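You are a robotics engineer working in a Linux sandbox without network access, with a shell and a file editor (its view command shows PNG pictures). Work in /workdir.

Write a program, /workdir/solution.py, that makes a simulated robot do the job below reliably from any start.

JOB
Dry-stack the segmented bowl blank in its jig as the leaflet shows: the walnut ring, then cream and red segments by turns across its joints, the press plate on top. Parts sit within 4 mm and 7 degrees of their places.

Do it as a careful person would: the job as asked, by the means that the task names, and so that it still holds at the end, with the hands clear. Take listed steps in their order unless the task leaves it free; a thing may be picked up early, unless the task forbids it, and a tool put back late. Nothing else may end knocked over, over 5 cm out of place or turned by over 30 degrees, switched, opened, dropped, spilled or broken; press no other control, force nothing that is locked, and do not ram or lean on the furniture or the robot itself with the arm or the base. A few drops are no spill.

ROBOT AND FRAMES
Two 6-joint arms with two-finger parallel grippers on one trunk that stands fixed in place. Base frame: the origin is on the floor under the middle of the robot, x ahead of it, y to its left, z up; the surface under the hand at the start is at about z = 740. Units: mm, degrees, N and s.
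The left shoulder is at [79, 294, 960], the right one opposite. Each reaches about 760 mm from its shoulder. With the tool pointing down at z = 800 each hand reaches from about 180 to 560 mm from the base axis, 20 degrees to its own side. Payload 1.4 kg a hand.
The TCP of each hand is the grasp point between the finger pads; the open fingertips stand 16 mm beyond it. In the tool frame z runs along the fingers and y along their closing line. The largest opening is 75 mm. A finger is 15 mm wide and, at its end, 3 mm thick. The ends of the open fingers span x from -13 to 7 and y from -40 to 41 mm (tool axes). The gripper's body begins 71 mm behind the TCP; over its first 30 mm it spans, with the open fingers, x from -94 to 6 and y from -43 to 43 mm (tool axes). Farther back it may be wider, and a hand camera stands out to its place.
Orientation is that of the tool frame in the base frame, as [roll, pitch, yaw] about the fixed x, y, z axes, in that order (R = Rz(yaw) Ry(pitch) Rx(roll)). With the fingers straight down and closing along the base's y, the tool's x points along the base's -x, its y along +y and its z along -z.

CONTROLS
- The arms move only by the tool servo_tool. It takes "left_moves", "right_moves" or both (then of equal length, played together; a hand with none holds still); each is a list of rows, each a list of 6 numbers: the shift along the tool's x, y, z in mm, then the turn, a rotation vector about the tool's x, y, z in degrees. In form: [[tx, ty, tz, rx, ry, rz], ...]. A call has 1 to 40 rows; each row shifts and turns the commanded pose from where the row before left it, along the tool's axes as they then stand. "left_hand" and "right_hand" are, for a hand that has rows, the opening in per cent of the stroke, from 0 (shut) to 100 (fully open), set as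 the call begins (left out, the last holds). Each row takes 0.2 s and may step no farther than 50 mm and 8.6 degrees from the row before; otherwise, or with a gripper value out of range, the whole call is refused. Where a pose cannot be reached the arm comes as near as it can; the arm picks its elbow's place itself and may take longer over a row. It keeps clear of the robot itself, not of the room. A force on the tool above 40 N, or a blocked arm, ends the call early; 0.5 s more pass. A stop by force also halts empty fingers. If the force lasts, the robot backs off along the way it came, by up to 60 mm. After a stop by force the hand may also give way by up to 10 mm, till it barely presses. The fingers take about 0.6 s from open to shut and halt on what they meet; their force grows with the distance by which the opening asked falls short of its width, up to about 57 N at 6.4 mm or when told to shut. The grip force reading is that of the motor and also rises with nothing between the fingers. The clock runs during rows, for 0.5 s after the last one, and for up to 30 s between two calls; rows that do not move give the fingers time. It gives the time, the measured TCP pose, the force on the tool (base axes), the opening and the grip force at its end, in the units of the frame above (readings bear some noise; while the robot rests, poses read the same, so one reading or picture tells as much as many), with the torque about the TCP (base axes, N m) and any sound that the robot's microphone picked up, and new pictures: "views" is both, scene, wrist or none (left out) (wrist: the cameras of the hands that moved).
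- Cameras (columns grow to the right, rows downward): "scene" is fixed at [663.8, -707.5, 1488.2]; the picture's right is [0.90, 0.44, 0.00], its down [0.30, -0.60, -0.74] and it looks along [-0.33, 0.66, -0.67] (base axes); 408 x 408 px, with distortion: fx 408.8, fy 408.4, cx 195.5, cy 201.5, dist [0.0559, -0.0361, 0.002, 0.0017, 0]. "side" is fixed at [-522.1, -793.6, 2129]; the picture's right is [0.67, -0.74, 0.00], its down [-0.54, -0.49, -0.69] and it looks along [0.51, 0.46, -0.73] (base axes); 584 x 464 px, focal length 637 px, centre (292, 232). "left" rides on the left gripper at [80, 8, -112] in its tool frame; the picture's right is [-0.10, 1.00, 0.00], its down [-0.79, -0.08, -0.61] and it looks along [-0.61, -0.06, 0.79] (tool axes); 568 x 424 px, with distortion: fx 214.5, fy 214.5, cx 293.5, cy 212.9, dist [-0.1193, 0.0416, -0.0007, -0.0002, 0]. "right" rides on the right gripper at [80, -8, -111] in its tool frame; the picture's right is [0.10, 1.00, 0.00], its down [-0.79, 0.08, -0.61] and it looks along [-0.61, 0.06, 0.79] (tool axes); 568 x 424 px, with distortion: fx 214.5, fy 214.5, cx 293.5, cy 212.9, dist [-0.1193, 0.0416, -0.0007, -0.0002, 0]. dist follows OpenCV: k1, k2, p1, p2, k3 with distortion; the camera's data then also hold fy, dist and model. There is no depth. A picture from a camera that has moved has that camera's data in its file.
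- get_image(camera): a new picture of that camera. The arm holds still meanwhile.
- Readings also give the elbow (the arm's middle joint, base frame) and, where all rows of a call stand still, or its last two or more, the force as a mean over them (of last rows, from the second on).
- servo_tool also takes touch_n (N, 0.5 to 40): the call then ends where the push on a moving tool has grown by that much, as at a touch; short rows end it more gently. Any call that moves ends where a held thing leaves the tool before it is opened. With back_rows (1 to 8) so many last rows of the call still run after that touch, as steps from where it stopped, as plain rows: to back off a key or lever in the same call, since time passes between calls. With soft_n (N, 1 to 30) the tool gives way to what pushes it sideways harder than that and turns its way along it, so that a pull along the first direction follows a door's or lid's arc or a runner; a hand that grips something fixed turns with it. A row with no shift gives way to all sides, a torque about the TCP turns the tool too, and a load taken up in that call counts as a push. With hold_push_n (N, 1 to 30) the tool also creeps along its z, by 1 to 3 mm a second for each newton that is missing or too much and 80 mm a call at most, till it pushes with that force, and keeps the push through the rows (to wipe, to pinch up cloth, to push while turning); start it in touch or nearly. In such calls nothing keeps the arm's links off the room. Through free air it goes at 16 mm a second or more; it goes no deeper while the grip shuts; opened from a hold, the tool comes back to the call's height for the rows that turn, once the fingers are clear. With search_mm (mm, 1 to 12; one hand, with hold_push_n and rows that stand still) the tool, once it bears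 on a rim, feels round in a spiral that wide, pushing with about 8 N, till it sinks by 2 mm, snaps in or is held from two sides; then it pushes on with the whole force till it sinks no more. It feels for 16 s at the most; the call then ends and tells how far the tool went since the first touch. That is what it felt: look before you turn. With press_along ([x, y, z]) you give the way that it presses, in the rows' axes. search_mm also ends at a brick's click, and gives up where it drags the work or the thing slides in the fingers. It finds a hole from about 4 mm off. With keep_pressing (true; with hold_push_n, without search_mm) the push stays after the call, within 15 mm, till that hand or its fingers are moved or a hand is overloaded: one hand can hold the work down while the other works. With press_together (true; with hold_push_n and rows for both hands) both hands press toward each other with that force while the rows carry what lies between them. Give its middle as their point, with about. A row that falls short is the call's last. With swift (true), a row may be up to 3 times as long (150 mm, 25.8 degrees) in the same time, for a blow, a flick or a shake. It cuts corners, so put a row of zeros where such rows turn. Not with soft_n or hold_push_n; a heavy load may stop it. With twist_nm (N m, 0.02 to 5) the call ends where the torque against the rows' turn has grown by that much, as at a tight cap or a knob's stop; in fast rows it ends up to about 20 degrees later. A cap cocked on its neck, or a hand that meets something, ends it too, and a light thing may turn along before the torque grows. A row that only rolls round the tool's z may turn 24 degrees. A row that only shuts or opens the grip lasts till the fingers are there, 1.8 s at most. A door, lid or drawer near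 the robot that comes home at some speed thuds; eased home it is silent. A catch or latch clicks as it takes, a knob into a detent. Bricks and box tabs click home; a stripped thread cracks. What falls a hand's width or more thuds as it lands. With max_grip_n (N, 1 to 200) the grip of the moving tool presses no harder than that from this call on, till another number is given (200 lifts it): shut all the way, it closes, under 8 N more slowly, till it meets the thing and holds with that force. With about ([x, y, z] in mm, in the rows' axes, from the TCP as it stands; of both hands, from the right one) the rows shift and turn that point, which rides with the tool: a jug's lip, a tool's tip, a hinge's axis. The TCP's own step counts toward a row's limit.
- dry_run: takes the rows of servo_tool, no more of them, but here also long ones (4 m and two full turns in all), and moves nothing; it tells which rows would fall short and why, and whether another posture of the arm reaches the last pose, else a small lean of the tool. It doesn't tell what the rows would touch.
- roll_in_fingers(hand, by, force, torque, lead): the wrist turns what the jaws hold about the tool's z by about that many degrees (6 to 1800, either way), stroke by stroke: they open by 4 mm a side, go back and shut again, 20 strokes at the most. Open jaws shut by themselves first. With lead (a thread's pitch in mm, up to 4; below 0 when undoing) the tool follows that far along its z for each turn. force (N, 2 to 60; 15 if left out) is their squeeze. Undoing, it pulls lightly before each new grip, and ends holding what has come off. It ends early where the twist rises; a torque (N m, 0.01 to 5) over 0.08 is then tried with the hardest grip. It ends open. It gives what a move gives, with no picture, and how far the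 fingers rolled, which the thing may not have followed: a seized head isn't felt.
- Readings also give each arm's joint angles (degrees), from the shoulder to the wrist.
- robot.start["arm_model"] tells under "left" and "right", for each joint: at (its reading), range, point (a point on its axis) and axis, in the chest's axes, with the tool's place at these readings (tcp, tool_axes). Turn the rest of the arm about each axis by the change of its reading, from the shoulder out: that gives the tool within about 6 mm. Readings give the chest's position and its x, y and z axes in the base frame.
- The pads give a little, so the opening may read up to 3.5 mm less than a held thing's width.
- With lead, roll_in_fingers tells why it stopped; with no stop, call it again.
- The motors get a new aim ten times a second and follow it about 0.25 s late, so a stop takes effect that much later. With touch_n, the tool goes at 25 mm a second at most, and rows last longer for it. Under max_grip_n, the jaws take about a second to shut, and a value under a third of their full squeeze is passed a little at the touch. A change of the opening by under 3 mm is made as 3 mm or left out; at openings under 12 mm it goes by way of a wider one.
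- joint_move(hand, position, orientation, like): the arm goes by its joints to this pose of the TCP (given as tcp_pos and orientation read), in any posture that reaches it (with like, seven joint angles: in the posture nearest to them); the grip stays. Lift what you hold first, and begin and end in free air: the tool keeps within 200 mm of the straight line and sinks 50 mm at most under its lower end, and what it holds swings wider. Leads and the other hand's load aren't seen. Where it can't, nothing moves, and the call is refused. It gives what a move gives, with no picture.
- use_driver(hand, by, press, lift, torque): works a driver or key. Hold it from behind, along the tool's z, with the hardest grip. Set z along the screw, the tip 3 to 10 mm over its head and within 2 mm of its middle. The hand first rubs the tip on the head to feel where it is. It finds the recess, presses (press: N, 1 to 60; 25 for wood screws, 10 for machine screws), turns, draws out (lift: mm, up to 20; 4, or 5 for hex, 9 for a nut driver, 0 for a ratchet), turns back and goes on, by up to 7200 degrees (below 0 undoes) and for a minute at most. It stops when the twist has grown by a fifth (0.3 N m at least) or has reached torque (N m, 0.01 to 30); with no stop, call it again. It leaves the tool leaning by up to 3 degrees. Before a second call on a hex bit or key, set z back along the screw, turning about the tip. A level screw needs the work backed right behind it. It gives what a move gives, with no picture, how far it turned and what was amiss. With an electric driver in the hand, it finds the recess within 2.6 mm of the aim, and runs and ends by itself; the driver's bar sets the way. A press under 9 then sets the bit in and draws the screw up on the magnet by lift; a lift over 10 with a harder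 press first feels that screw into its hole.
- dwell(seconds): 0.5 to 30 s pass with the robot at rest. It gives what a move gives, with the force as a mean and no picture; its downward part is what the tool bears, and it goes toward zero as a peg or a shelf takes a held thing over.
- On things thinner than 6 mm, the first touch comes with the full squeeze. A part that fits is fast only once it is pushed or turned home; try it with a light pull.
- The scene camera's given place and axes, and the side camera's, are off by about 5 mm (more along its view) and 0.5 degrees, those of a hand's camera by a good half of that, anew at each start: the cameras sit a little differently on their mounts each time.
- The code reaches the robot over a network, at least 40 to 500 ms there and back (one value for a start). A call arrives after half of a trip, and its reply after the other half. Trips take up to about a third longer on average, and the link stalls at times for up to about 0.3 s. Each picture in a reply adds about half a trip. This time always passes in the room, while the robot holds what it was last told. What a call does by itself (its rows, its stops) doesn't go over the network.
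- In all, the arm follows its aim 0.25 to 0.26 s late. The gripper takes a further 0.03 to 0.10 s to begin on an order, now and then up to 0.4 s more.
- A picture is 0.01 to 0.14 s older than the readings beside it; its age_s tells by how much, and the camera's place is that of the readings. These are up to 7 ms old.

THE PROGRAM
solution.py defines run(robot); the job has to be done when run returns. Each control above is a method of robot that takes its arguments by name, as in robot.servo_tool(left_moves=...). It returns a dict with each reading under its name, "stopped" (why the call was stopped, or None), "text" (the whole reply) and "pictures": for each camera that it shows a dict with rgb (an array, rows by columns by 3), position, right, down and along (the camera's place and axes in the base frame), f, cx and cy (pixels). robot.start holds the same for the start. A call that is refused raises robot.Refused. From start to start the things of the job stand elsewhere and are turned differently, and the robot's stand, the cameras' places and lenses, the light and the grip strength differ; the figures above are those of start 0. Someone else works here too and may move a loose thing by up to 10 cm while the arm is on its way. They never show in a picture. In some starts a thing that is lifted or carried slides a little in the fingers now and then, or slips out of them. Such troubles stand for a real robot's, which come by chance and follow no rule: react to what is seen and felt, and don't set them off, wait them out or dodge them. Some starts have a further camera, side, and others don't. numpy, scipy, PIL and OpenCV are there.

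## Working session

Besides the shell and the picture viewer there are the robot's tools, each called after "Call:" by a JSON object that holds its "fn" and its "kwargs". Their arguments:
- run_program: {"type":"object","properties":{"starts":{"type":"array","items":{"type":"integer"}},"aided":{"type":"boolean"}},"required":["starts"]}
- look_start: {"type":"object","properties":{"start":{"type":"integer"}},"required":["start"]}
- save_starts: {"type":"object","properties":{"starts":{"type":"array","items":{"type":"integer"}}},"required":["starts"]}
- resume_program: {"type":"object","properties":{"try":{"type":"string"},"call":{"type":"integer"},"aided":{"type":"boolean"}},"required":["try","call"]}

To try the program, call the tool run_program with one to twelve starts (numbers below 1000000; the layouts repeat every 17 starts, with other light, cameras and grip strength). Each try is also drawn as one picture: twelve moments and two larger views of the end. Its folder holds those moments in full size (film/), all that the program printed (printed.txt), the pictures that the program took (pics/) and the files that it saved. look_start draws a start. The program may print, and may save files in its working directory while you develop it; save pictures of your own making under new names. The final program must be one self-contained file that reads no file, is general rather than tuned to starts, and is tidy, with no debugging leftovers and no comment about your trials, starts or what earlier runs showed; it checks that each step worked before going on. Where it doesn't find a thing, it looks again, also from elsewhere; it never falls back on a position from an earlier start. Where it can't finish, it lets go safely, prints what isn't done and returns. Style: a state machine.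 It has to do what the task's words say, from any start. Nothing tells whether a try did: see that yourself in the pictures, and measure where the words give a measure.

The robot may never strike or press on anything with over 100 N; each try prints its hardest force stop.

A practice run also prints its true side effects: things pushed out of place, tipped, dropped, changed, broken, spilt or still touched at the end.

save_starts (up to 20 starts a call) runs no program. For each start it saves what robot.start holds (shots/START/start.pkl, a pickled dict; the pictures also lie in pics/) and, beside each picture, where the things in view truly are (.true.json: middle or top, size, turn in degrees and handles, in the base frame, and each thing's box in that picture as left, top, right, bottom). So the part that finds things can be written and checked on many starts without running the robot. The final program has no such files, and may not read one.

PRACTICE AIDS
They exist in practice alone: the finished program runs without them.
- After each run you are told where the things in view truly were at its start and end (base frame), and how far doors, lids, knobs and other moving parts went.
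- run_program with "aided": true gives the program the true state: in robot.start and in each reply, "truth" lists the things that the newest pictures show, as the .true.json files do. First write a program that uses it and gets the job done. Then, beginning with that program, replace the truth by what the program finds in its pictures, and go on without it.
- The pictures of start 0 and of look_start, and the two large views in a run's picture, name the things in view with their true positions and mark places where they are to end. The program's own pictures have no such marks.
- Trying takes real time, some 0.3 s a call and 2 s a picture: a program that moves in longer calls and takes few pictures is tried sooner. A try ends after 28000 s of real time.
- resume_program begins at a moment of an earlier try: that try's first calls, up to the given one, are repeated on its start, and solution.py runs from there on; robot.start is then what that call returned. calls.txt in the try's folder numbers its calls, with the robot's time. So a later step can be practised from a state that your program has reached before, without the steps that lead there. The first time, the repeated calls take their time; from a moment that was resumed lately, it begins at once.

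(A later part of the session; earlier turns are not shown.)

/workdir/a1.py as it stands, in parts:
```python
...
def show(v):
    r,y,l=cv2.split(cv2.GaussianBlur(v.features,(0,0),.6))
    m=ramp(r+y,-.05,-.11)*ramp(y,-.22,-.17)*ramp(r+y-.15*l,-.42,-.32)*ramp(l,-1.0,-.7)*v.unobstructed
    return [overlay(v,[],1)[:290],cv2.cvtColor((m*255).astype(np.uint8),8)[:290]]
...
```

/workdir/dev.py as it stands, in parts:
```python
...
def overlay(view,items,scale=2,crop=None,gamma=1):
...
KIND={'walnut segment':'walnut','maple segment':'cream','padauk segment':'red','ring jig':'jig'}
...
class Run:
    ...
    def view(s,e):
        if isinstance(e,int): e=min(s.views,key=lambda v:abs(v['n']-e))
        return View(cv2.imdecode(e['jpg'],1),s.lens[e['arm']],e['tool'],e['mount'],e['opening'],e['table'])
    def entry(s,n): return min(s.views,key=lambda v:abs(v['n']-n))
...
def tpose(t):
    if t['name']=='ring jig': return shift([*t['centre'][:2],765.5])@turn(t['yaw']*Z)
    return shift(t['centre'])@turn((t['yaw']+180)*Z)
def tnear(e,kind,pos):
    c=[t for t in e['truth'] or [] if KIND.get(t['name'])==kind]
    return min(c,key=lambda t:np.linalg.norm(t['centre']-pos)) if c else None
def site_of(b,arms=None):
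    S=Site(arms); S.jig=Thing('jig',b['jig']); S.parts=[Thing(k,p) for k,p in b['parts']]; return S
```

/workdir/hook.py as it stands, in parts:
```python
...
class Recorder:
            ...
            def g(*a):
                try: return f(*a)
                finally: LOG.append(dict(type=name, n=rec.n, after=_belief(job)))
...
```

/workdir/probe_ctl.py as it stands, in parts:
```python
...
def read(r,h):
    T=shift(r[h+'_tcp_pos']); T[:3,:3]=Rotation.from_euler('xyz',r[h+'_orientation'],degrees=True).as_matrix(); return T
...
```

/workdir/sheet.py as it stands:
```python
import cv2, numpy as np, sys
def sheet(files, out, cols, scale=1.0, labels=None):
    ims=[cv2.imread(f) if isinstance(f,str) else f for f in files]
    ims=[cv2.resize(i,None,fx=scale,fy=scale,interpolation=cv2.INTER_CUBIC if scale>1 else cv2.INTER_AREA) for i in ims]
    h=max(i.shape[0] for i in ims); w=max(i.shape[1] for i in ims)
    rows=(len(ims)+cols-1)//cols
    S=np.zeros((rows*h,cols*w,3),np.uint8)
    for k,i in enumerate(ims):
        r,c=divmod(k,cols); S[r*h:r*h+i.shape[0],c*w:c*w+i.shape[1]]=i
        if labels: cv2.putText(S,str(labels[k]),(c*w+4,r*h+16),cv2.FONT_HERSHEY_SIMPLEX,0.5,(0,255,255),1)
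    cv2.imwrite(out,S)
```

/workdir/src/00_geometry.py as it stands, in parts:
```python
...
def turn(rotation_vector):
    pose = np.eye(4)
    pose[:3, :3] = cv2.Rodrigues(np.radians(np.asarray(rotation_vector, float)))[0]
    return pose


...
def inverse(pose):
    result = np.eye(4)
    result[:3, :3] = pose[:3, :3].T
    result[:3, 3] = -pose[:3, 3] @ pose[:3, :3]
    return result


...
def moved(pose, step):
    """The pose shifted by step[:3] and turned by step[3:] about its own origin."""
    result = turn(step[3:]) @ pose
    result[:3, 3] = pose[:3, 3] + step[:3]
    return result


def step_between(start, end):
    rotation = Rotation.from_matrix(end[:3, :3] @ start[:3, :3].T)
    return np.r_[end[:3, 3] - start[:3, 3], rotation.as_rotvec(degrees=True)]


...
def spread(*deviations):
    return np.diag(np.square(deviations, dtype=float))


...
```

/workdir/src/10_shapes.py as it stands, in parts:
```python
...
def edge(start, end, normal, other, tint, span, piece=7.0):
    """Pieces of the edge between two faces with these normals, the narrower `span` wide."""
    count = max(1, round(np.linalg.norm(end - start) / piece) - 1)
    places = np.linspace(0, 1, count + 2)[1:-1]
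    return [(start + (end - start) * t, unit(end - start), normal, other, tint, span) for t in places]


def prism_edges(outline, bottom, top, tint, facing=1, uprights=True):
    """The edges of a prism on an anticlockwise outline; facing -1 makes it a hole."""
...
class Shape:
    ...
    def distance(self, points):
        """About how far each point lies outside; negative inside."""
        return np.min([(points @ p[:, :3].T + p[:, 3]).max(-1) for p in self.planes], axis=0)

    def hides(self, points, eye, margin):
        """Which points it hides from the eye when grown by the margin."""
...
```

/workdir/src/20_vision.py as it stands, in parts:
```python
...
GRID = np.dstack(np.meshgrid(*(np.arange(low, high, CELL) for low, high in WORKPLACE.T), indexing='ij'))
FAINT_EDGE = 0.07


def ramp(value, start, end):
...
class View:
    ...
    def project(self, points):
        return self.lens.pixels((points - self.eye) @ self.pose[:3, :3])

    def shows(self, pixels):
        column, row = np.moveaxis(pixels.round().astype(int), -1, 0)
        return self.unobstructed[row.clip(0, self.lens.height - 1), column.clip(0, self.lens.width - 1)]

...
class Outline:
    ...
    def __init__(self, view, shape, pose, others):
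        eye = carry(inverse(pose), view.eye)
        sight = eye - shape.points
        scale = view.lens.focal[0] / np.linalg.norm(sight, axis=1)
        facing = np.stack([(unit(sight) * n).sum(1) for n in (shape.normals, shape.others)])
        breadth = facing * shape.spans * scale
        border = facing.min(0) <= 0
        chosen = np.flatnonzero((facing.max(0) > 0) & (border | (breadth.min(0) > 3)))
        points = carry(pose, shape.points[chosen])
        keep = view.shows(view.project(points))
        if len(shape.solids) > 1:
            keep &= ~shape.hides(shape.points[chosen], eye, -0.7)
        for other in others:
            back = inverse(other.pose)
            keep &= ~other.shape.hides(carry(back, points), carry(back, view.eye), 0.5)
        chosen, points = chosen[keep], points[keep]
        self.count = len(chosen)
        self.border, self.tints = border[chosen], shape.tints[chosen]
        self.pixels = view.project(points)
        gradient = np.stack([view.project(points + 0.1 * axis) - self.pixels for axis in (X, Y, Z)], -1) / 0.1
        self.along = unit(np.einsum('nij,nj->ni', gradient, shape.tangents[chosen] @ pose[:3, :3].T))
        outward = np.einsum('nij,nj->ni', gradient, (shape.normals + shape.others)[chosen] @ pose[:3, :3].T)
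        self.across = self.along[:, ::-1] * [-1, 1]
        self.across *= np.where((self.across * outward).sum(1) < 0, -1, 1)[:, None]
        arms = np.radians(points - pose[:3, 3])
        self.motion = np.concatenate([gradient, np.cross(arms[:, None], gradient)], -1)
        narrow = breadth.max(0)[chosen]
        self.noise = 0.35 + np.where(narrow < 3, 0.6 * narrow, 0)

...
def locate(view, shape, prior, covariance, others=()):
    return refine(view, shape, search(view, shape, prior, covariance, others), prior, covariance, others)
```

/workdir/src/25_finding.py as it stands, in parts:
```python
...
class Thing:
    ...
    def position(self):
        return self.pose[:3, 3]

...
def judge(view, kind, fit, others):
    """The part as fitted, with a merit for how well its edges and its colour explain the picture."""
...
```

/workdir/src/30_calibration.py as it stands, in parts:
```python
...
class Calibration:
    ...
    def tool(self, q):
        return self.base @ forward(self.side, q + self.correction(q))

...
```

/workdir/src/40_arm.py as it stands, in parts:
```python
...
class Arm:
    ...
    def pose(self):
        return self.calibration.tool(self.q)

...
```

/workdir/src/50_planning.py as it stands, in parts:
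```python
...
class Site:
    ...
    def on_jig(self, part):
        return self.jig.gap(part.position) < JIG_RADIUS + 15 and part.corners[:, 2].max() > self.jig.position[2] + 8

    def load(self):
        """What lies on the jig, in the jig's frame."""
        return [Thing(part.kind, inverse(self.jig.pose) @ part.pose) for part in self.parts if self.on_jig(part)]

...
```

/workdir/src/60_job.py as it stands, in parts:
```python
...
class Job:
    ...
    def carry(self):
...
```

```bash
cd /workdir; cat dev.py chk1.py; cat src/10_shapes.py
```

```text
import glob, pickle, sys, time
exec(''.join(open(f).read() for f in sorted(glob.glob('/workdir/src/*.py'))))
from sheet import sheet
np.set_printoptions(precision=2,suppress=True,linewidth=200)
def rpose(r,h):
    T=shift(r[h+'_tcp_pos']); T[:3,:3]=Rotation.from_euler('xyz',r[h+'_orientation'],degrees=True).as_matrix(); return T
def cpose(p):
    T=shift(p['position']); T[:3,:3]=Rotation.from_matrix(np.array([p['right'],p['down'],p['along']]).T).as_matrix(); return T
def overlay(view,items,scale=2,crop=None,gamma=1):
    im=(np.exp(view.image)-12).clip(0,255)[...,::-1]; im=(255*(im/255)**gamma).astype(np.uint8)
    o=np.zeros(2)
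    if crop is not None:
        c,r=crop; o=np.clip(np.array(c).round().astype(int)-r,0,[im.shape[1]-2*r,im.shape[0]-2*r]); im=im[o[1]:o[1]+2*r,o[0]:o[0]+2*r]
    im=cv2.resize(im,None,fx=scale,fy=scale,interpolation=cv2.INTER_CUBIC)
    for it in items:
        shape,pose=it[:2]; col=it[2] if len(it)>2 else (0,255,0)
        O=Outline(view,shape,pose,it[3] if len(it)>3 else ())
        for u,t in zip(O.pixels,O.along):
            a,b=[tuple((((u+s*t-o+.5)*scale-.5)*16).astype(int)) for s in(-1.2,1.2)]
            cv2.line(im,a,b,col,1,cv2.LINE_AA,4)
    return im
def load_run(run,use=None,verbose=False):
    """calibrated views of a probe log"""
    L=[l for l in pickle.load(open(f'runs/{run}/log.pkl','rb')) if l[4]['pictures']]; lens={}; cal={}; S=[]; D=[]; n={'left':0,'right':0}
    for l in L:
        h=l[0]; r=l[4]; p=r['pictures'][h]; T=rpose(r,h); side=1 if h=='left' else -1
        if h not in lens:
            lens[h]=Lens(p); ms=[inverse(rpose(m[4],h))@cpose(m[4]['pictures'][h]) for m in L if m[0]==h]
            cal[h]=Calibration(side,moved(ms[0],np.mean([step_between(ms[0],m) for m in ms],0)))
        q=backward(side,T); D.append((h,q,r)); n[h]+=1
        v=View(p['rgb'],lens[h],cal[h].tool(q),cal[h].mount,r[h+'_gripper_width'],740)
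        J=[t for t in r['truth'] if t['name']=='ring jig']
        if not J or (use and n[h]>use): continue
        f=locate(v,SHAPES['jig'],shift([*J[0]['centre'][:2],765.5])@turn(J[0]['yaw']*Z),spread(15,15,8,3,3,5))
        if f.count>90 and f.support>.85: S.append(Sighting(cal[h],q,v,f)); S[-1].truth=J[0]
    t0=time.time(); table=calibrate([cal['left'],cal['right']],S)
    if verbose:
        print(run,len(S),'table',round(table,1),'t',round(time.time()-t0,1))
        for h in cal:
            E=np.array([step_between(shift([*s.truth['centre'][:2],table+JIG_HEIGHT])@turn(s.truth['yaw']*Z),s.pose) for s in S if s.calibration is cal[h]])
            print('  ',h[0],cal[h].values,'\n       err mean',E.mean(0),'sd',E.std(0))
    return D,cal,lens,table
def views_of(D,cal,lens,table):
    for h,q,r in D: yield h,r,View(r['pictures'][h]['rgb'],lens[h],cal[h].tool(q),cal[h].mount,r[h+'_gripper_width'],table)
KIND={'walnut segment':'walnut','maple segment':'cream','padauk segment':'red','ring jig':'jig'}
def load_cal(run,name='cal.pkl'):
    L=[l for l in pickle.load(open(f'runs/{run}/log.pkl','rb')) if l[4]['pictures']]
    C,table=pickle.load(open(f'runs/{run}/{name}','rb')); cal={};lens={};D=[]
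    for l in L:
        h=l[0]; r=l[4]; side=1 if h=='left' else -1
        if h not in lens: lens[h]=Lens(r['pictures'][h]); cal[h]=Calibration(side,C[h][1]); cal[h].adopt(C[h][0])
        D.append((h,backward(side,rpose(r,h)),r))
    return D,cal,lens,table
class Run:
    def __init__(s,name):
        d=pickle.load(open(f'runs/{name}/log.pkl','rb')); s.log=d['log']; s.start=d['start']; s.cal={}
        s.lens={h:Lens(d['start']['pictures'][h]) for h in('left','right')}
        for h,(v,m) in d['cal'].items(): s.cal[h]=Calibration(1 if h=='left' else -1,m); s.cal[h].adopt(v)
        s.views=[e for e in s.log if e['type']=='view']
    def view(s,e):
        if isinstance(e,int): e=min(s.views,key=lambda v:abs(v['n']-e))
        return View(cv2.imdecode(e['jpg'],1),s.lens[e['arm']],e['tool'],e['mount'],e['opening'],e['table'])
    def entry(s,n): return min(s.views,key=lambda v:abs(v['n']-n))
    def after(s,e,kind):
        return next((x['after'] for x in s.log if x['type']==kind and x['n']==e['n']),None)
def tpose(t):
    if t['name']=='ring jig': return shift([*t['centre'][:2],765.5])@turn(t['yaw']*Z)
    return shift(t['centre'])@turn((t['yaw']+180)*Z)
def tnear(e,kind,pos):
    c=[t for t in e['truth'] or [] if KIND.get(t['name'])==kind]
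    return min(c,key=lambda t:np.linalg.norm(t['centre']-pos)) if c else None
def site_of(b,arms=None):
    S=Site(arms); S.jig=Thing('jig',b['jig']); S.parts=[Thing(k,p) for k,p in b['parts']]; return S
from dev import *
# replays find_again on logged views
R=Run(sys.argv[1]); J=Job.__new__(Job)
for e in R.views:
    B=e['before']
    if e['state'] not in sys.argv[2:] or B['part'] is None: continue
    J.site=site_of(R.after(e,'track_jig') or B); v=R.view(e); p=J.site.parts[B['part']]; t0=time.time(); ok=J.find_again(v,p); t=tnear(e,p.kind,p.position)
    print(e['n'],p.kind[0],ok,step_between(tpose(t),p.pose).round(1)[[0,1,2,5]],round(judge(v,p.kind,locate(v,p.shape,p.pose,spread(.3,.3,.3,.3,.3,.3),J.site.others(p)),J.site.others(p)).merit,2),end=' | ')


# ------------------------------------------------------------------ shapes

THICKNESS = 18.0
TRAY_HEIGHT = 9.0
JIG_HEIGHT, JIG_RADIUS = 25.5, 85.0
FENCE_INNER, FENCE_OUTER, FENCE_HEIGHT = 59.1, 67.15, 5.0
PIN_RADIUS, PIN_HEIGHT = 5.0, 52.5
PLATE_RADIUS, PLATE_HEIGHT = 60.0, 12.0
KNOB_RADIUS, KNOB_SHOULDER, KNOB_TOP, BORE_RADIUS = 18.4, 39.0, 42.0, 5.0
TIP, STROKE = 16.0, 75.0
MITRE = np.tan(np.radians(22.5))


def polygon(corners, radius, first=0.0):
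    return radius * np.array([direction(first + 360 * k / corners)[:2] for k in range(corners)])


def prism(outline, bottom, top):
    return np.array([[x, y, z] for z in (bottom, top) for x, y in outline], float)


def edge(start, end, normal, other, tint, span, piece=7.0):
    """Pieces of the edge between two faces with these normals, the narrower `span` wide."""
    count = max(1, round(np.linalg.norm(end - start) / piece) - 1)
    places = np.linspace(0, 1, count + 2)[1:-1]
    return [(start + (end - start) * t, unit(end - start), normal, other, tint, span) for t in places]


def prism_edges(outline, bottom, top, tint, facing=1, uprights=True):
    """The edges of a prism on an anticlockwise outline; facing -1 makes it a hole."""
    pieces = []
    corners = np.c_[outline, np.zeros(len(outline))]
    normals = facing * np.cross(unit(np.roll(corners, -1, 0) - corners), Z)
    for k, corner in enumerate(corners):
        following = corners[(k + 1) % len(corners)]
        for z, cap in ((bottom, -Z), (top, Z)):
            pieces += edge(corner + z * Z, following + z * Z, normals[k], cap, tint, top - bottom)
        if uprights:
            pieces += edge(corner + bottom * Z, corner + top * Z, normals[k], normals[k - 1],
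                           tint, top - bottom, 6.0)
    return pieces


def rim(radius, z, cap, tint, span, count, facing=1):
    outwards = [direction(360 * k / count) for k in range(count)]
    return [(radius * n + z * Z, np.cross(Z, n), facing * n, cap, tint, span) for n in outwards]


class Shape:
    """Convex solids, which hide and obstruct, and pieces of their edges, which are fitted."""

    def __init__(self, solids, pieces=()):
        self.solids = solids
        self.corners = np.vstack(solids)
        self.radius = np.linalg.norm(self.corners, axis=1).max()
        self.planes = [np.unique(ConvexHull(solid).equations.round(5), axis=0) for solid in solids]
        if pieces:
            self.points, self.tangents, self.normals, self.others, self.tints, self.spans = (
                np.array(column) for column in zip(*pieces))

    def distance(self, points):
        """About how far each point lies outside; negative inside."""
        return np.min([(points @ p[:, :3].T + p[:, 3]).max(-1) for p in self.planes], axis=0)

    def hides(self, points, eye, margin):
        """Which points it hides from the eye when grown by the margin."""
        hidden = np.zeros(len(points), bool)
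        for planes in self.planes:
            height = points @ planes[:, :3].T + planes[:, 3] - margin
            rate = (eye - points) @ planes[:, :3].T
            crossing = -height / np.where(np.abs(rate) < 1e-9, 1e-9, rate)
            enter = np.where(rate < 0, crossing, 0).max(1)
            leave = np.where(rate >= 0, crossing, 1).min(1)
            hidden |= enter < leave
        return hidden


def segment_shape(tint, length, width):
    """Its x runs along it and its y points out of the ring."""
    short = length - 2 * width * MITRE
    outline = np.array([[-short, -width], [short, -width], [length, width], [-length, width]]) / 2
    half = THICKNESS / 2
    return Shape([prism(outline, -half, half)], prism_edges(outline, -half, half, tint))


def jig_shape():
    """Its origin is the foot of the pin, and its x is square to a side of the fence."""
    inner, outer = (polygon(8, reach / np.cos(np.radians(22.5)), 22.5) for reach in (FENCE_INNER, FENCE_OUTER))
    fence = [prism([inner[k - 1], outer[k - 1], outer[k], inner[k]], 0, FENCE_HEIGHT) for k in range(8)]
    pieces = (prism_edges(outer, 0, FENCE_HEIGHT, 'fence', uprights=False)
              + prism_edges(inner, 0, FENCE_HEIGHT, 'fence', facing=-1, uprights=False)
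              + rim(JIG_RADIUS, 0, Z, 'white', 100, 64))
    return Shape([prism(polygon(24, JIG_RADIUS), -JIG_HEIGHT, 0),
                  prism(polygon(8, PIN_RADIUS + 0.5), 0, PIN_HEIGHT), *fence], pieces)


def plate_shape():
    """Its origin is the middle of its underside."""
    pieces = (rim(PLATE_RADIUS, PLATE_HEIGHT, Z, 'plate', 100, 64)
              + rim(KNOB_RADIUS, PLATE_HEIGHT, -Z, 'plain', 100, 16)
              + rim(KNOB_RADIUS, KNOB_SHOULDER, Z, 'plain', 100, 16)
              + rim(BORE_RADIUS, KNOB_TOP, Z, 'plain', 100, 10, facing=-1))
    return Shape([prism(polygon(24, PLATE_RADIUS), 0, PLATE_HEIGHT),
                  prism(polygon(12, KNOB_RADIUS), PLATE_HEIGHT, KNOB_TOP)], pieces)


LENGTHS = {'walnut': 47.3, 'cream': 54.1, 'red': 54.1}
WIDTHS = {'walnut': 24.0, 'cream': 26.0, 'red': 26.0, 'plate': 2 * KNOB_RADIUS, 'jig': 2 * PIN_RADIUS}
SHAPES = {kind: segment_shape(kind, length, WIDTHS[kind]) for kind, length in LENGTHS.items()}
SHAPES.update(plate=plate_shape(), jig=jig_shape())

# A finger's sections along the tool's z: z, the x of its back edge, its thickness at the front edge.
FINGER_FRONT = 7.0
FINGER = np.array([[16, -4, 2], [6, -14, 3.3], [-9, -28, 5.5], [-24, -48, 13], [-34, -72, 18.5],
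                   [-42, -95, 22], [-62, -95, 24]])


def finger_solids(opening):
    return [np.array([[x, side * (opening / 2 + y), z] for z, back, thick in pair
                      for x, y in ((FINGER_FRONT, 0), (FINGER_FRONT, thick), (back, 0), (back, thick / 2))])
            for side in (1, -1) for pair in zip(FINGER, FINGER[1:])]


def box(low, high):
    return np.array(list(itertools.product(*zip(low, high))), float)


PALM = [box((-95, -45, -85), (8, 45, -52)), box((-75, -30, -200), (-10, 30, -85))]
CAMERA = box((74, -22, -138), (102, 22, -106))

BEAM = np.array([[-150.0, -429.0, 792.0], [152.0, 429.0, 853.0]])
COLUMN_RADIUS, COLUMN_FOOT = 55.0, 912.0


def hand_corners(opening):
    slides = box((-91, -opening / 2 - 22, -62), (4, opening / 2 + 22, -50))
    return np.unique(np.vstack([*finger_solids(opening), *PALM, CAMERA, slides]), axis=0)


def body_distance(points):
    """How far the points are from the robot's beam and from the columns of its arms."""
    points = np.stack([points[..., 0], np.abs(points[..., 1]), points[..., 2]], -1)
    beam = np.linalg.norm(points - points.clip(*BEAM), axis=-1)
    column = np.linalg.norm((points - arm_base(1))[..., :2], axis=-1) - COLUMN_RADIUS
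    return np.minimum(beam, np.maximum(column, COLUMN_FOOT - points[..., 2]))
```

```bash
cd /workdir; cat > chk2.py <<'EOF'
from dev import *
# after each view: believed parts on the jig vs truth (in the jig's frame); prints the wrong ones
R=Run(sys.argv[1]); a,b=int(sys.argv[2]),int(sys.argv[3])
for i,e in enumerate(R.views):
    if not a<=e['n']<=b or not e['truth'] or e['state'] in('calibrate','carry','fit_segment'): continue
    nxt=next((x for x in R.log if x['type']=='state' and x['n']>=e['n']),None)
    F=[x for x in R.log if x['type']=='find_again' and x['n']==e['n']]
    if not F: continue
    B=F[-1]['after']; S=site_of(B); J=tnear(e,'jig',S.jig.position)
    if J is None: continue
    Jt=tpose(J); Jt=Jt@turn(45*round(step_between(Jt,S.jig.pose)[5]/45)*Z); out=[]
    for p in S.parts:
        if S.on_jig(p):
            t=tnear(e,p.kind,p.position); m=step_between(inverse(Jt)@tpose(t),inverse(S.jig.pose)@p.pose)
            if np.linalg.norm(m[:3])>1.5 or np.linalg.norm(m[3:])>3: out.append(f"{(inverse(Jt)@tpose(t))[:3,3].round()}:{m.round(1)}")
    print(e['n'],e['state'],len(S.load()),'jigerr',step_between(Jt,S.jig.pose).round(1),*out)
EOF
python chk2.py 014_start0 0 620 | cut -c1-260
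```

```text
57 approach 0 jigerr [-0.1 -0.1  0.9  0.  -0.  -0.3]
84 inspect 1 jigerr [-0.4  0.3  1.   0.1  0.1 -0.3]
88 approach 1 jigerr [-0.4  0.3  1.   0.1  0.1 -0.3]
107 inspect 2 jigerr [-0.2  0.5  1.1  0.1  0.2 -0.2]
111 approach 2 jigerr [-0.2  0.5  1.1  0.1  0.2 -0.2]
137 inspect 3 jigerr [-0.   1.4  1.1  0.3 -0.  -0.1] [ 1. 46. 10.]:[ 0.2 -0.2 -2.3 -0.3  0.1  0.5]
141 approach 3 jigerr [-0.   1.4  1.1  0.3 -0.  -0.1] [ 1. 46. 10.]:[ 0.2 -0.2 -2.3 -0.3  0.1  0.5]
172 inspect 3 jigerr [ 0.6  0.6  1.5 -0.1 -0.3 -0.3]
176 survey 3 jigerr [ 0.4  1.5  1.4 -0.  -0.1 -0.1]
189 survey 3 jigerr [ 0.1  3.1  0.8  0.1 -0.  -0.2] [-32.  31.  10.]:[ 0.9  1.3 -0.5 -0.   0.   0.8] [32. 33. 10.]:[-1.1  1.2 -0.6 -0.1  0.1 -0.4]
203 approach 4 jigerr [ 0.2 -0.1  0.4  0.2 -0.3 -0.1] [-32.  31.  10.]:[ 0.9  1.3 -0.5 -0.   0.   0.8] [32. 33. 10.]:[-1.1  1.2 -0.6 -0.1  0.1 -0.4] [-1. 47. 10.]:[-2.1 -0.5 -0.5 -0.1 -0.   0.6]
237 inspect 4 jigerr [-0.   1.   1.4  0.2 -0.1 -0.1]
241 approach 4 jigerr [-0.   1.   1.4  0.2 -0.1 -0.1]
273 inspect 5 jigerr [-0.7  0.2  0.9  0.1 -0.  -0.3] [33. 31. 10.]:[ 0.4  1.5 -0.4 -0.  -0.  -4.3]
277 approach 5 jigerr [-0.7  0.2  0.9  0.1 -0.  -0.3] [33. 31. 10.]:[ 0.4  1.5 -0.4 -0.  -0.  -4.3]
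310 inspect 6 jigerr [-0.1  1.2  1.1  0.2 -0.  -0.2]
314 approach 6 jigerr [-0.1  1.2  1.1  0.2 -0.  -0.2]
341 inspect 7 jigerr [-0.3 -0.   1.   0.1 -0.1 -0.3] [-34. -31.  10.]:[-0.6  0.3  5.4  0.1  0.2  1.3]
346 approach 7 jigerr [-0.6  1.8  0.   0.2  0.2 -0.2] [-34. -31.  10.]:[0.8 0.3 2.8 0.1 0.4 1.8]
372 inspect 7 jigerr [-0.6  2.9  0.6  0.1  0.1 -0.2] [-45.   2.  10.]:[-0.4 -1.5 -0.6 -0.  -0.   0.2] [33. 31. 10.]:[ 2.4  2.6 -0.3  0.1  0.   0.1]
377 approach 7 jigerr [-0.8 -0.3  0.8  0.  -0.1 -0.2] [-45.   2.  10.]:[-0.4 -1.5 -0.6 -0.  -0.   0.2]
409 inspect 7 jigerr [ 0.4  1.   1.3 -0.  -0.1 -0.1] [-45.   2.  10.]:[-1.8  0.9  6.4  0.3  0.4 -0.4] [ 0. 47. 10.]:[ -1.9  -2.8   4.7 -24.2  -5.2  -0.4]
413 approach 7 jigerr [ 0.3  0.5  1.3  0.1 -0.1 -0.2] [-45.   2.  10.]:[-0.5  1.5  2.3  0.6  0.4  0.8] [ 0. 47. 10.]:[ -1.9  -2.8   4.7 -24.2  -5.2  -0.4]
427 inspect 6 jigerr [ 0.3  0.5  1.3  0.1 -0.1 -0.2] [ 0. 47. 10.]:[ -1.9  -2.8   4.7 -24.2  -5.2  -0.4]
431 approach 6 jigerr [ 0.8  1.9  0.1  0.2 -0.  -0. ] [ 0. 47. 10.]:[ -0.8   0.9   5.4 -25.2  -8.7   0.5]
438 survey 5 jigerr [-0.2  0.1  1.   0.1  0.  -0.2]
451 survey 5 jigerr [-0.   3.1  0.7  0.1  0.1 -0. ] [-33.  32.  10.]:[-3.3 -2.3  6.5  0.3 -0.5 -0.4]
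463 survey 5 jigerr [ 0.3  2.9  1.3 -0.2  0.1 -0.2] [-33.  32.  10.]:[ 0.1 -2.5  5.3  1.1 -0.2 -0.3]
476 survey 5 jigerr [-0.5 -0.4  0.7  0.1  0.  -0.3] [-33.  32.  10.]:[-1.1 -0.5  3.1  1.2  0.   0.1]
489 approach 6 jigerr [ 0.1 -0.2  0.3  0.3 -0.3 -0.3] [-0. 41. 10.]:[ 0.1  2.4  0.4 -0.2  0.3  1.4]
521 inspect 6 jigerr [ 1.   1.5  0.9  0.1 -0.  -0. ]
525 approach 6 jigerr [ 1.   1.5  0.9  0.1 -0.  -0. ]
559 inspect 7 jigerr [-0.7  1.6  0.8  0.3  0.1 -0.1] [ 2. 45. 10.]:[ -1.8   0.1   5.7 -17.2  10.7  -0. ]
563 approach 7 jigerr [ 0.5  1.5  0.5  0.1 -0.1 -0. ] [ 2. 45. 10.]:[ -4.2   0.4   6.1 -12.6   6.1  -3.3]
571 survey 6 jigerr [-0.2  0.3  1.   0.1 -0.1 -0.3] [-46.  -1.  10.]:[-1.2  2.7  5.8 -0.1  0.2  3.3]
584 survey 6 jigerr [ 0.2  3.2  1.1 -0.1  0.1  1. ] [-46.  -1.  10.]:[-1.3  0.2  3.4 -0.   0.5 -1.3]
596 survey 6 jigerr [ 0.1  2.7  1.1 -0.   0.1 -0.1] [-46.  -1.  10.]:[ 0.7 -3.   2.5 -0.1 -0.  -0.5]
609 survey 6 jigerr [-0.5 -0.4  0.7  0.  -0.2 -0.3] [-31. -33.  10.]:[  -1.1    0.6    0.2   -0.3    0.1 -178.5]
```

```bash
cd /workdir; cat > show1.py <<'EOF'
from dev import *
# crops of the jig in given views with the belief before (green) 
R=Run(sys.argv[1]); ims=[]
for n in map(int,sys.argv[2:]):
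    e=R.entry(n); v=R.view(e); B=e['before']; S=site_of(B); c=v.project(S.jig.position[None]+9*Z)[0]
    a=overlay(v,[],4,(c,70),0.6); ims.append(a)
rows=[np.hstack(ims[i:i+3]+[np.zeros_like(ims[0])]*(3-len(ims[i:i+3]))) for i in range(0,len(ims),3)]
cv2.imwrite('v/show.png',np.vstack(rows))
EOF
python show1.py 014_start0 172 341 409 431 559 1298
```

```text
(no output)
```

View /workdir/v/show.png

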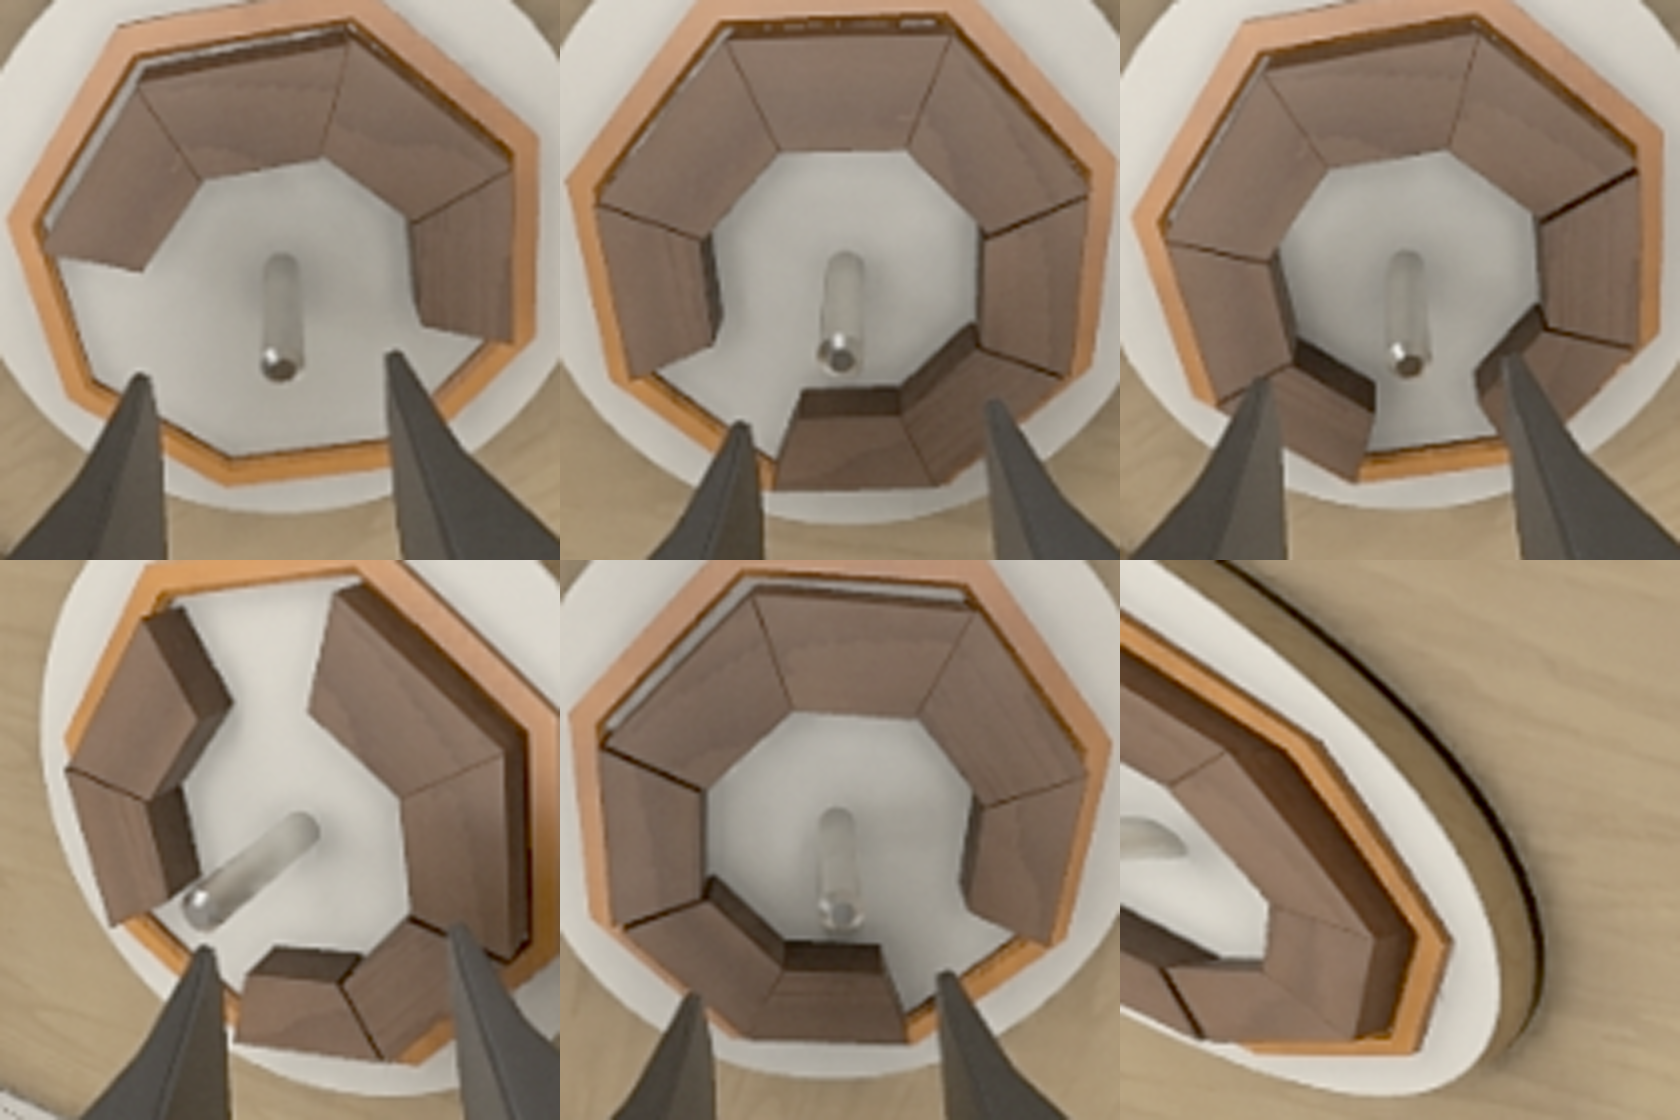

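```bash
cd /workdir; python - <<'EOF'
import re
p='src/20_vision.py'; s=open(p).read()
s=s.replace("""            keep &= ~other.shape.hides(carry(back, points), carry(back, view.eye), 0.5)
""","""            keep &= ~other.shape.hides(carry(back, points), carry(back, view.eye), 0.5)
            if other.shape is shape:
                keep &= other.distance(points) > JOINT
""")
s=s.replace("FAINT_EDGE = 0.07\n","FAINT_EDGE = 0.07\nJOINT = 2.0  # between like parts that lie nearer than this, no edge need show\n")
open(p,'w').write(s)
EOF
cat > chk3.py <<'EOF'
from dev import *
import dev
# level fits of parts on the jig from near-truth priors
rng=np.random.default_rng(0); rows=[]
for name in sys.argv[2:]:
    R=Run(name)
    for e in R.views:
        if not e['truth'] or e['state'] not in('inspect','verify','survey','approach'): continue
        F=[x for x in R.log if x['type']=='find_again' and x['n']==e['n']]
        if not F or F[0]['after']['jig'] is None: continue
        jig=Thing('jig',F[0]['after']['jig']); J=tnear(e,'jig',jig.position)
        if J is None: continue
        v=R.view(e)
        if np.hypot(*(v.tool[:2,3]-jig.position[:2]))>90: continue
        Jt=tpose(J); Jt=Jt@turn(45*round(step_between(Jt,jig.pose)[5]/45)*Z); P=[]
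        for t in e['truth']:
            if KIND[t['name']]!='jig' and np.hypot(*(t['centre'][:2]-Jt[:2,3]))<70 and t.get('tilt',0)<3:
                rel=inverse(Jt)@tpose(t); rel[2,3]=9 if rel[2,3]<18 else 27; P.append((KIND[t['name']],jig.pose@rel))
        N=[Thing(k,moved(T,np.r_[rng.normal(0,.6,2),0,0,0,rng.normal(0,.7)])) for k,T in P]
        for (k,T),p in zip(P,N):
            if v.shows(v.project(p.corners)).mean()<=0.8: continue
            others=[jig]+[o for o in N if o is not p]
            f=locate(v,p.shape,p.pose,spread(1.3,1.3,.4,.4,.4,2),others); g=judge(v,k,f,others)
            m=step_between(np.eye(4),inverse(T)@g.pose)
            rows.append((name,e['n'],e['state'],k,g.merit,f.support,f.count,*m[[0,1,2,5]],*(inverse(jig.pose)@T)[:2,3]))
pickle.dump(rows,open('/tmp/rows.pkl','wb'))
A=np.array([r[4:11] for r in rows]); print(len(A)); print('merit pct',np.percentile(A[:,0],[0,1,5,25,50])); print('support',np.percentile(A[:,1],[0,1,5,25,50]),'count',np.percentile(A[:,2],[0,1,5,50]))
print('err sd',A[:,3:].std(0),'mean',A[:,3:].mean(0),'max',np.abs(A[:,3:]).max(0))
for r in sorted(rows,key=lambda r:r[4])[:int(sys.argv[1])]: print(*r[:4],np.array(r[4:]))
EOF
time python chk3.py 14 014_start0 014_start1
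```

```text
718
merit pct [0.   0.   0.   0.67 0.87]
support [0.   0.   0.   0.7  0.96] count [ 1.  3.  3. 10.]
err sd [0.62 0.72 0.07 0.69] mean [ 0.06  0.23 -0.01 -0.13] max [2.32 5.83 0.43 3.14]
014_start0 137 inspect walnut [  0.     0.     3.    -0.5    0.22   0.    -0.22 -30.75  32.05]
014_start0 172 inspect walnut [ 0.    0.    3.    0.4   0.54 -0.   -0.09 -0.91 46.83]
014_start0 176 survey walnut [ 0.    0.    3.   -0.62  0.03  0.   -0.11 -0.91 46.83]
014_start0 310 inspect walnut [ 0.    0.    6.    0.26 -0.25  0.   -0.94 33.28 31.46]
014_start0 310 inspect walnut [ 0.    0.    6.   -0.27 -0.59  0.    0.61  1.02 46.31]
014_start0 310 inspect walnut [  0.     0.     3.    -0.22   0.85   0.     0.43 -46.31   1.02]
014_start0 341 inspect walnut [ 0.    0.    6.    0.59 -0.18  0.    0.99 33.28 31.46]
014_start0 341 inspect walnut [ 0.    0.    7.    0.59  0.36 -0.    0.05  1.02 46.31]
014_start0 341 inspect walnut [  0.     0.     3.     0.35   0.79   0.    -0.4  -46.31   1.02]
014_start0 341 inspect walnut [  0.     0.     6.    -0.85   0.22   0.     0.19 -32.43  33.53]
014_start0 372 inspect walnut [  0.     0.     6.     1.39   0.48  -0.    -0.21 -32.05 -30.75]
014_start0 372 inspect walnut [  0.     0.     6.     0.49   0.25  -0.     0.26 -32.43  33.53]
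014_start0 377 approach walnut [ 0.    0.    5.    1.12 -0.69 -0.   -0.17 33.28 31.46]
014_start0 377 approach walnut [  0.     0.     6.    -1.06   0.57   0.    -0.92 -45.09   1.73]
real	0m21.906s
user	0m20.908s
sys	0m0.782s
```

```bash
cd /workdir; cp -r src /tmp/src_014; python - <<'EOF'
p='src/20_vision.py'; s=open(p).read()
s=s.replace("chosen = np.flatnonzero((facing.max(0) > 0) & (border | (breadth.min(0) > 3)))","chosen = np.flatnonzero(facing.max(0) > 0)")
s=s.replace("narrow = breadth.max(0)[chosen]","narrow = np.where(border, breadth.max(0), breadth.min(0))[chosen]")
open(p,'w').write(s)
p='src/10_shapes.py'; s=open(p).read()
s=s.replace("def edge(start, end, normal, other, tint, span, piece=7.0):","def edge(start, end, normal, other, tint, span, piece):")
s=s.replace("def prism_edges(outline, bottom, top, tint, facing=1, uprights=True):","def prism_edges(outline, bottom, top, tint, piece, facing=1, uprights=True):")
s=s.replace("normals[k], cap, tint, top - bottom)","normals[k], cap, tint, top - bottom, piece)")
s=s.replace("""            pieces += edge(corner + bottom * Z, corner + top * Z, normals[k], normals[k - 1],
                           tint, top - bottom, 6.0)""","""            pieces += edge(corner + bottom * Z, corner + top * Z, normals[k], normals[k - 1], tint, top - bottom, 6)""")
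s=s.replace("prism_edges(outline, -half, half, tint))","prism_edges(outline, -half, half, tint, 5))")
s=s.replace("'fence', uprights=False)","'fence', 7, uprights=False)").replace("'fence', facing=-1, uprights","'fence', 7, facing=-1, uprights")
open(p,'w').write(s)
EOF
time python chk3.py 14 014_start0 014_start1; cat find0.py
```

```text
718
merit pct [0.   0.5  0.7  0.85 0.9 ]
support [0.   0.51 0.76 0.94 1.  ] count [ 2.  8. 12. 17.]
err sd [0.61 0.65 0.09 0.69] mean [ 0.05  0.23 -0.01 -0.15] max [2.18 4.98 0.55 3.49]
014_start0 489 approach walnut [ 0.    0.    6.    0.62 -0.68  0.    0.45 33.28 31.46]
014_start0 1233 inspect walnut [  0.     0.     7.    -0.48   0.01   0.    -0.47 -45.61  -0.2 ]
014_start1 442 approach walnut [ 0.    0.    2.   -0.53 -0.2  -0.    0.27 46.57 -0.06]
014_start1 1028 approach walnut [  0.     0.     4.     0.64  -0.35   0.    -1.86   1.17 -45.87]
014_start0 1181 inspect walnut [  0.42   0.44  20.     0.36   4.52   0.1   -0.02 -32.43  33.53]
014_start1 417 inspect walnut [ 0.42  0.46 20.   -0.66  4.69  0.06 -1.05  0.06 46.57]
014_start0 698 inspect walnut [ 0.48  0.49 21.   -0.39  3.99  0.23  1.93 33.98 30.23]
014_start0 671 inspect walnut [ 0.49  0.51  9.   -0.29  0.54  0.04 -1.67 33.98 30.23]
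014_start0 1181 inspect walnut [  0.52   0.55  24.     2.01   4.31   0.23  -0.26  33.91 -31.86]
014_start0 1300 verify walnut [  0.55   0.57  20.     0.6    3.61   0.08  -0.03 -45.61  -0.2 ]
014_start1 1016 inspect walnut [  0.58   0.63  25.    -1.38   4.98   0.02  -0.79  33.91 -31.86]
014_start1 983 inspect walnut [ 0.6   0.62 20.   -0.2   3.9   0.2   0.09 32.57 32.68]
014_start0 409 inspect walnut [  0.62   0.7   20.    -0.53   2.     0.1    0.03 -45.09   1.73]
014_start0 1233 inspect walnut [ 0.62  0.73 13.   -0.68  1.06  0.03 -1.28 45.87  1.17]
from dev import *
import sys
for st in map(int,sys.argv[1:]):
    D,cal,lens,table=load_cal(f'008_start{st}')
    n={'left':0,'right':0}; TT={}; V=[]
    for h,q,r in D:
        for t in r['truth']:
            if t['name']!='ring jig': TT[tuple(t['centre'])]=t
    for h,r,v in views_of(D,cal,lens,table):
        n[h]+=1
        if 5<n[h]<=9: V.append(v)
    out=f'{st}:'; E=[]
    for kind in('walnut','cream','red'):
        t0=time.time(); F=find_segments(V,kind,[],[table+17]); dt=time.time()-t0; out+=f' {kind} {len(F)} ({dt:.0f}s) m>{min(f.merit for f in F):.2f}'
        for f in F:
            c=[t for t in TT.values() if KIND[t['name']]==kind]; t=min(c,key=lambda t:np.linalg.norm(t['centre']-f.position))
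            e=f.position-t['centre']; ey=(heading(f.pose[:3,0])-t['yaw'])%360-180
            if np.linalg.norm(e)>6 or abs(ey)>6 or abs(f.tilt-t['tilt'])>6: out+=f'\n     {kind} m{f.merit:.2f} {f.position.round()} {e.round()} yaw{ey:.0f} tilt{f.tilt:.0f}/{t["tilt"]}\n'
            else: E.append([*e,ey,f.tilt-t['tilt']])
    print(out,np.mean(E,0),np.std(E,0))
real	0m24.566s
user	0m23.716s
sys	0m0.785s
```

```bash
cd /workdir; cat > show2.py <<'EOF'
from dev import *
# crops of the jig in given views with true parts placed in the fitted jig (green) and jig (red)
ims=[]
for a in sys.argv[1:]:
    name,n=a.split(':'); R=Run(name); e=R.entry(int(n)); v=R.view(e)
    F=[x for x in R.log if x['type']=='find_again' and x['n']==e['n']]; jig=Thing('jig',F[0]['after']['jig']); J=tnear(e,'jig',jig.position)
    Jt=tpose(J); Jt=Jt@turn(45*round(step_between(Jt,jig.pose)[5]/45)*Z); P=[]
    for t in e['truth']:
        if KIND[t['name']]!='jig' and np.hypot(*(t['centre'][:2]-Jt[:2,3]))<70:
            rel=inverse(Jt)@tpose(t); rel[2,3]=9 if rel[2,3]<18 else 27; P.append(Thing(KIND[t['name']],jig.pose@rel))
    c=v.project(jig.position[None]+9*Z)[0]
    ims.append(overlay(v,[(jig.shape,jig.pose,(0,0,255),P)]+[(p.shape,p.pose,(0,255,0),[jig]+[o for o in P if o is not p]) for p in P],4,(c,75),0.6))
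rows=[np.hstack(ims[i:i+3]+[np.zeros_like(ims[0])]*(3-len(ims[i:i+3]))) for i in range(0,len(ims),3)]
cv2.imwrite('v/show.png',np.vstack(rows))
EOF
python show2.py 014_start0:1181 014_start1:417 014_start0:698 014_start0:671 014_start0:1300 014_start1:1016
```

```text
(no output)
```

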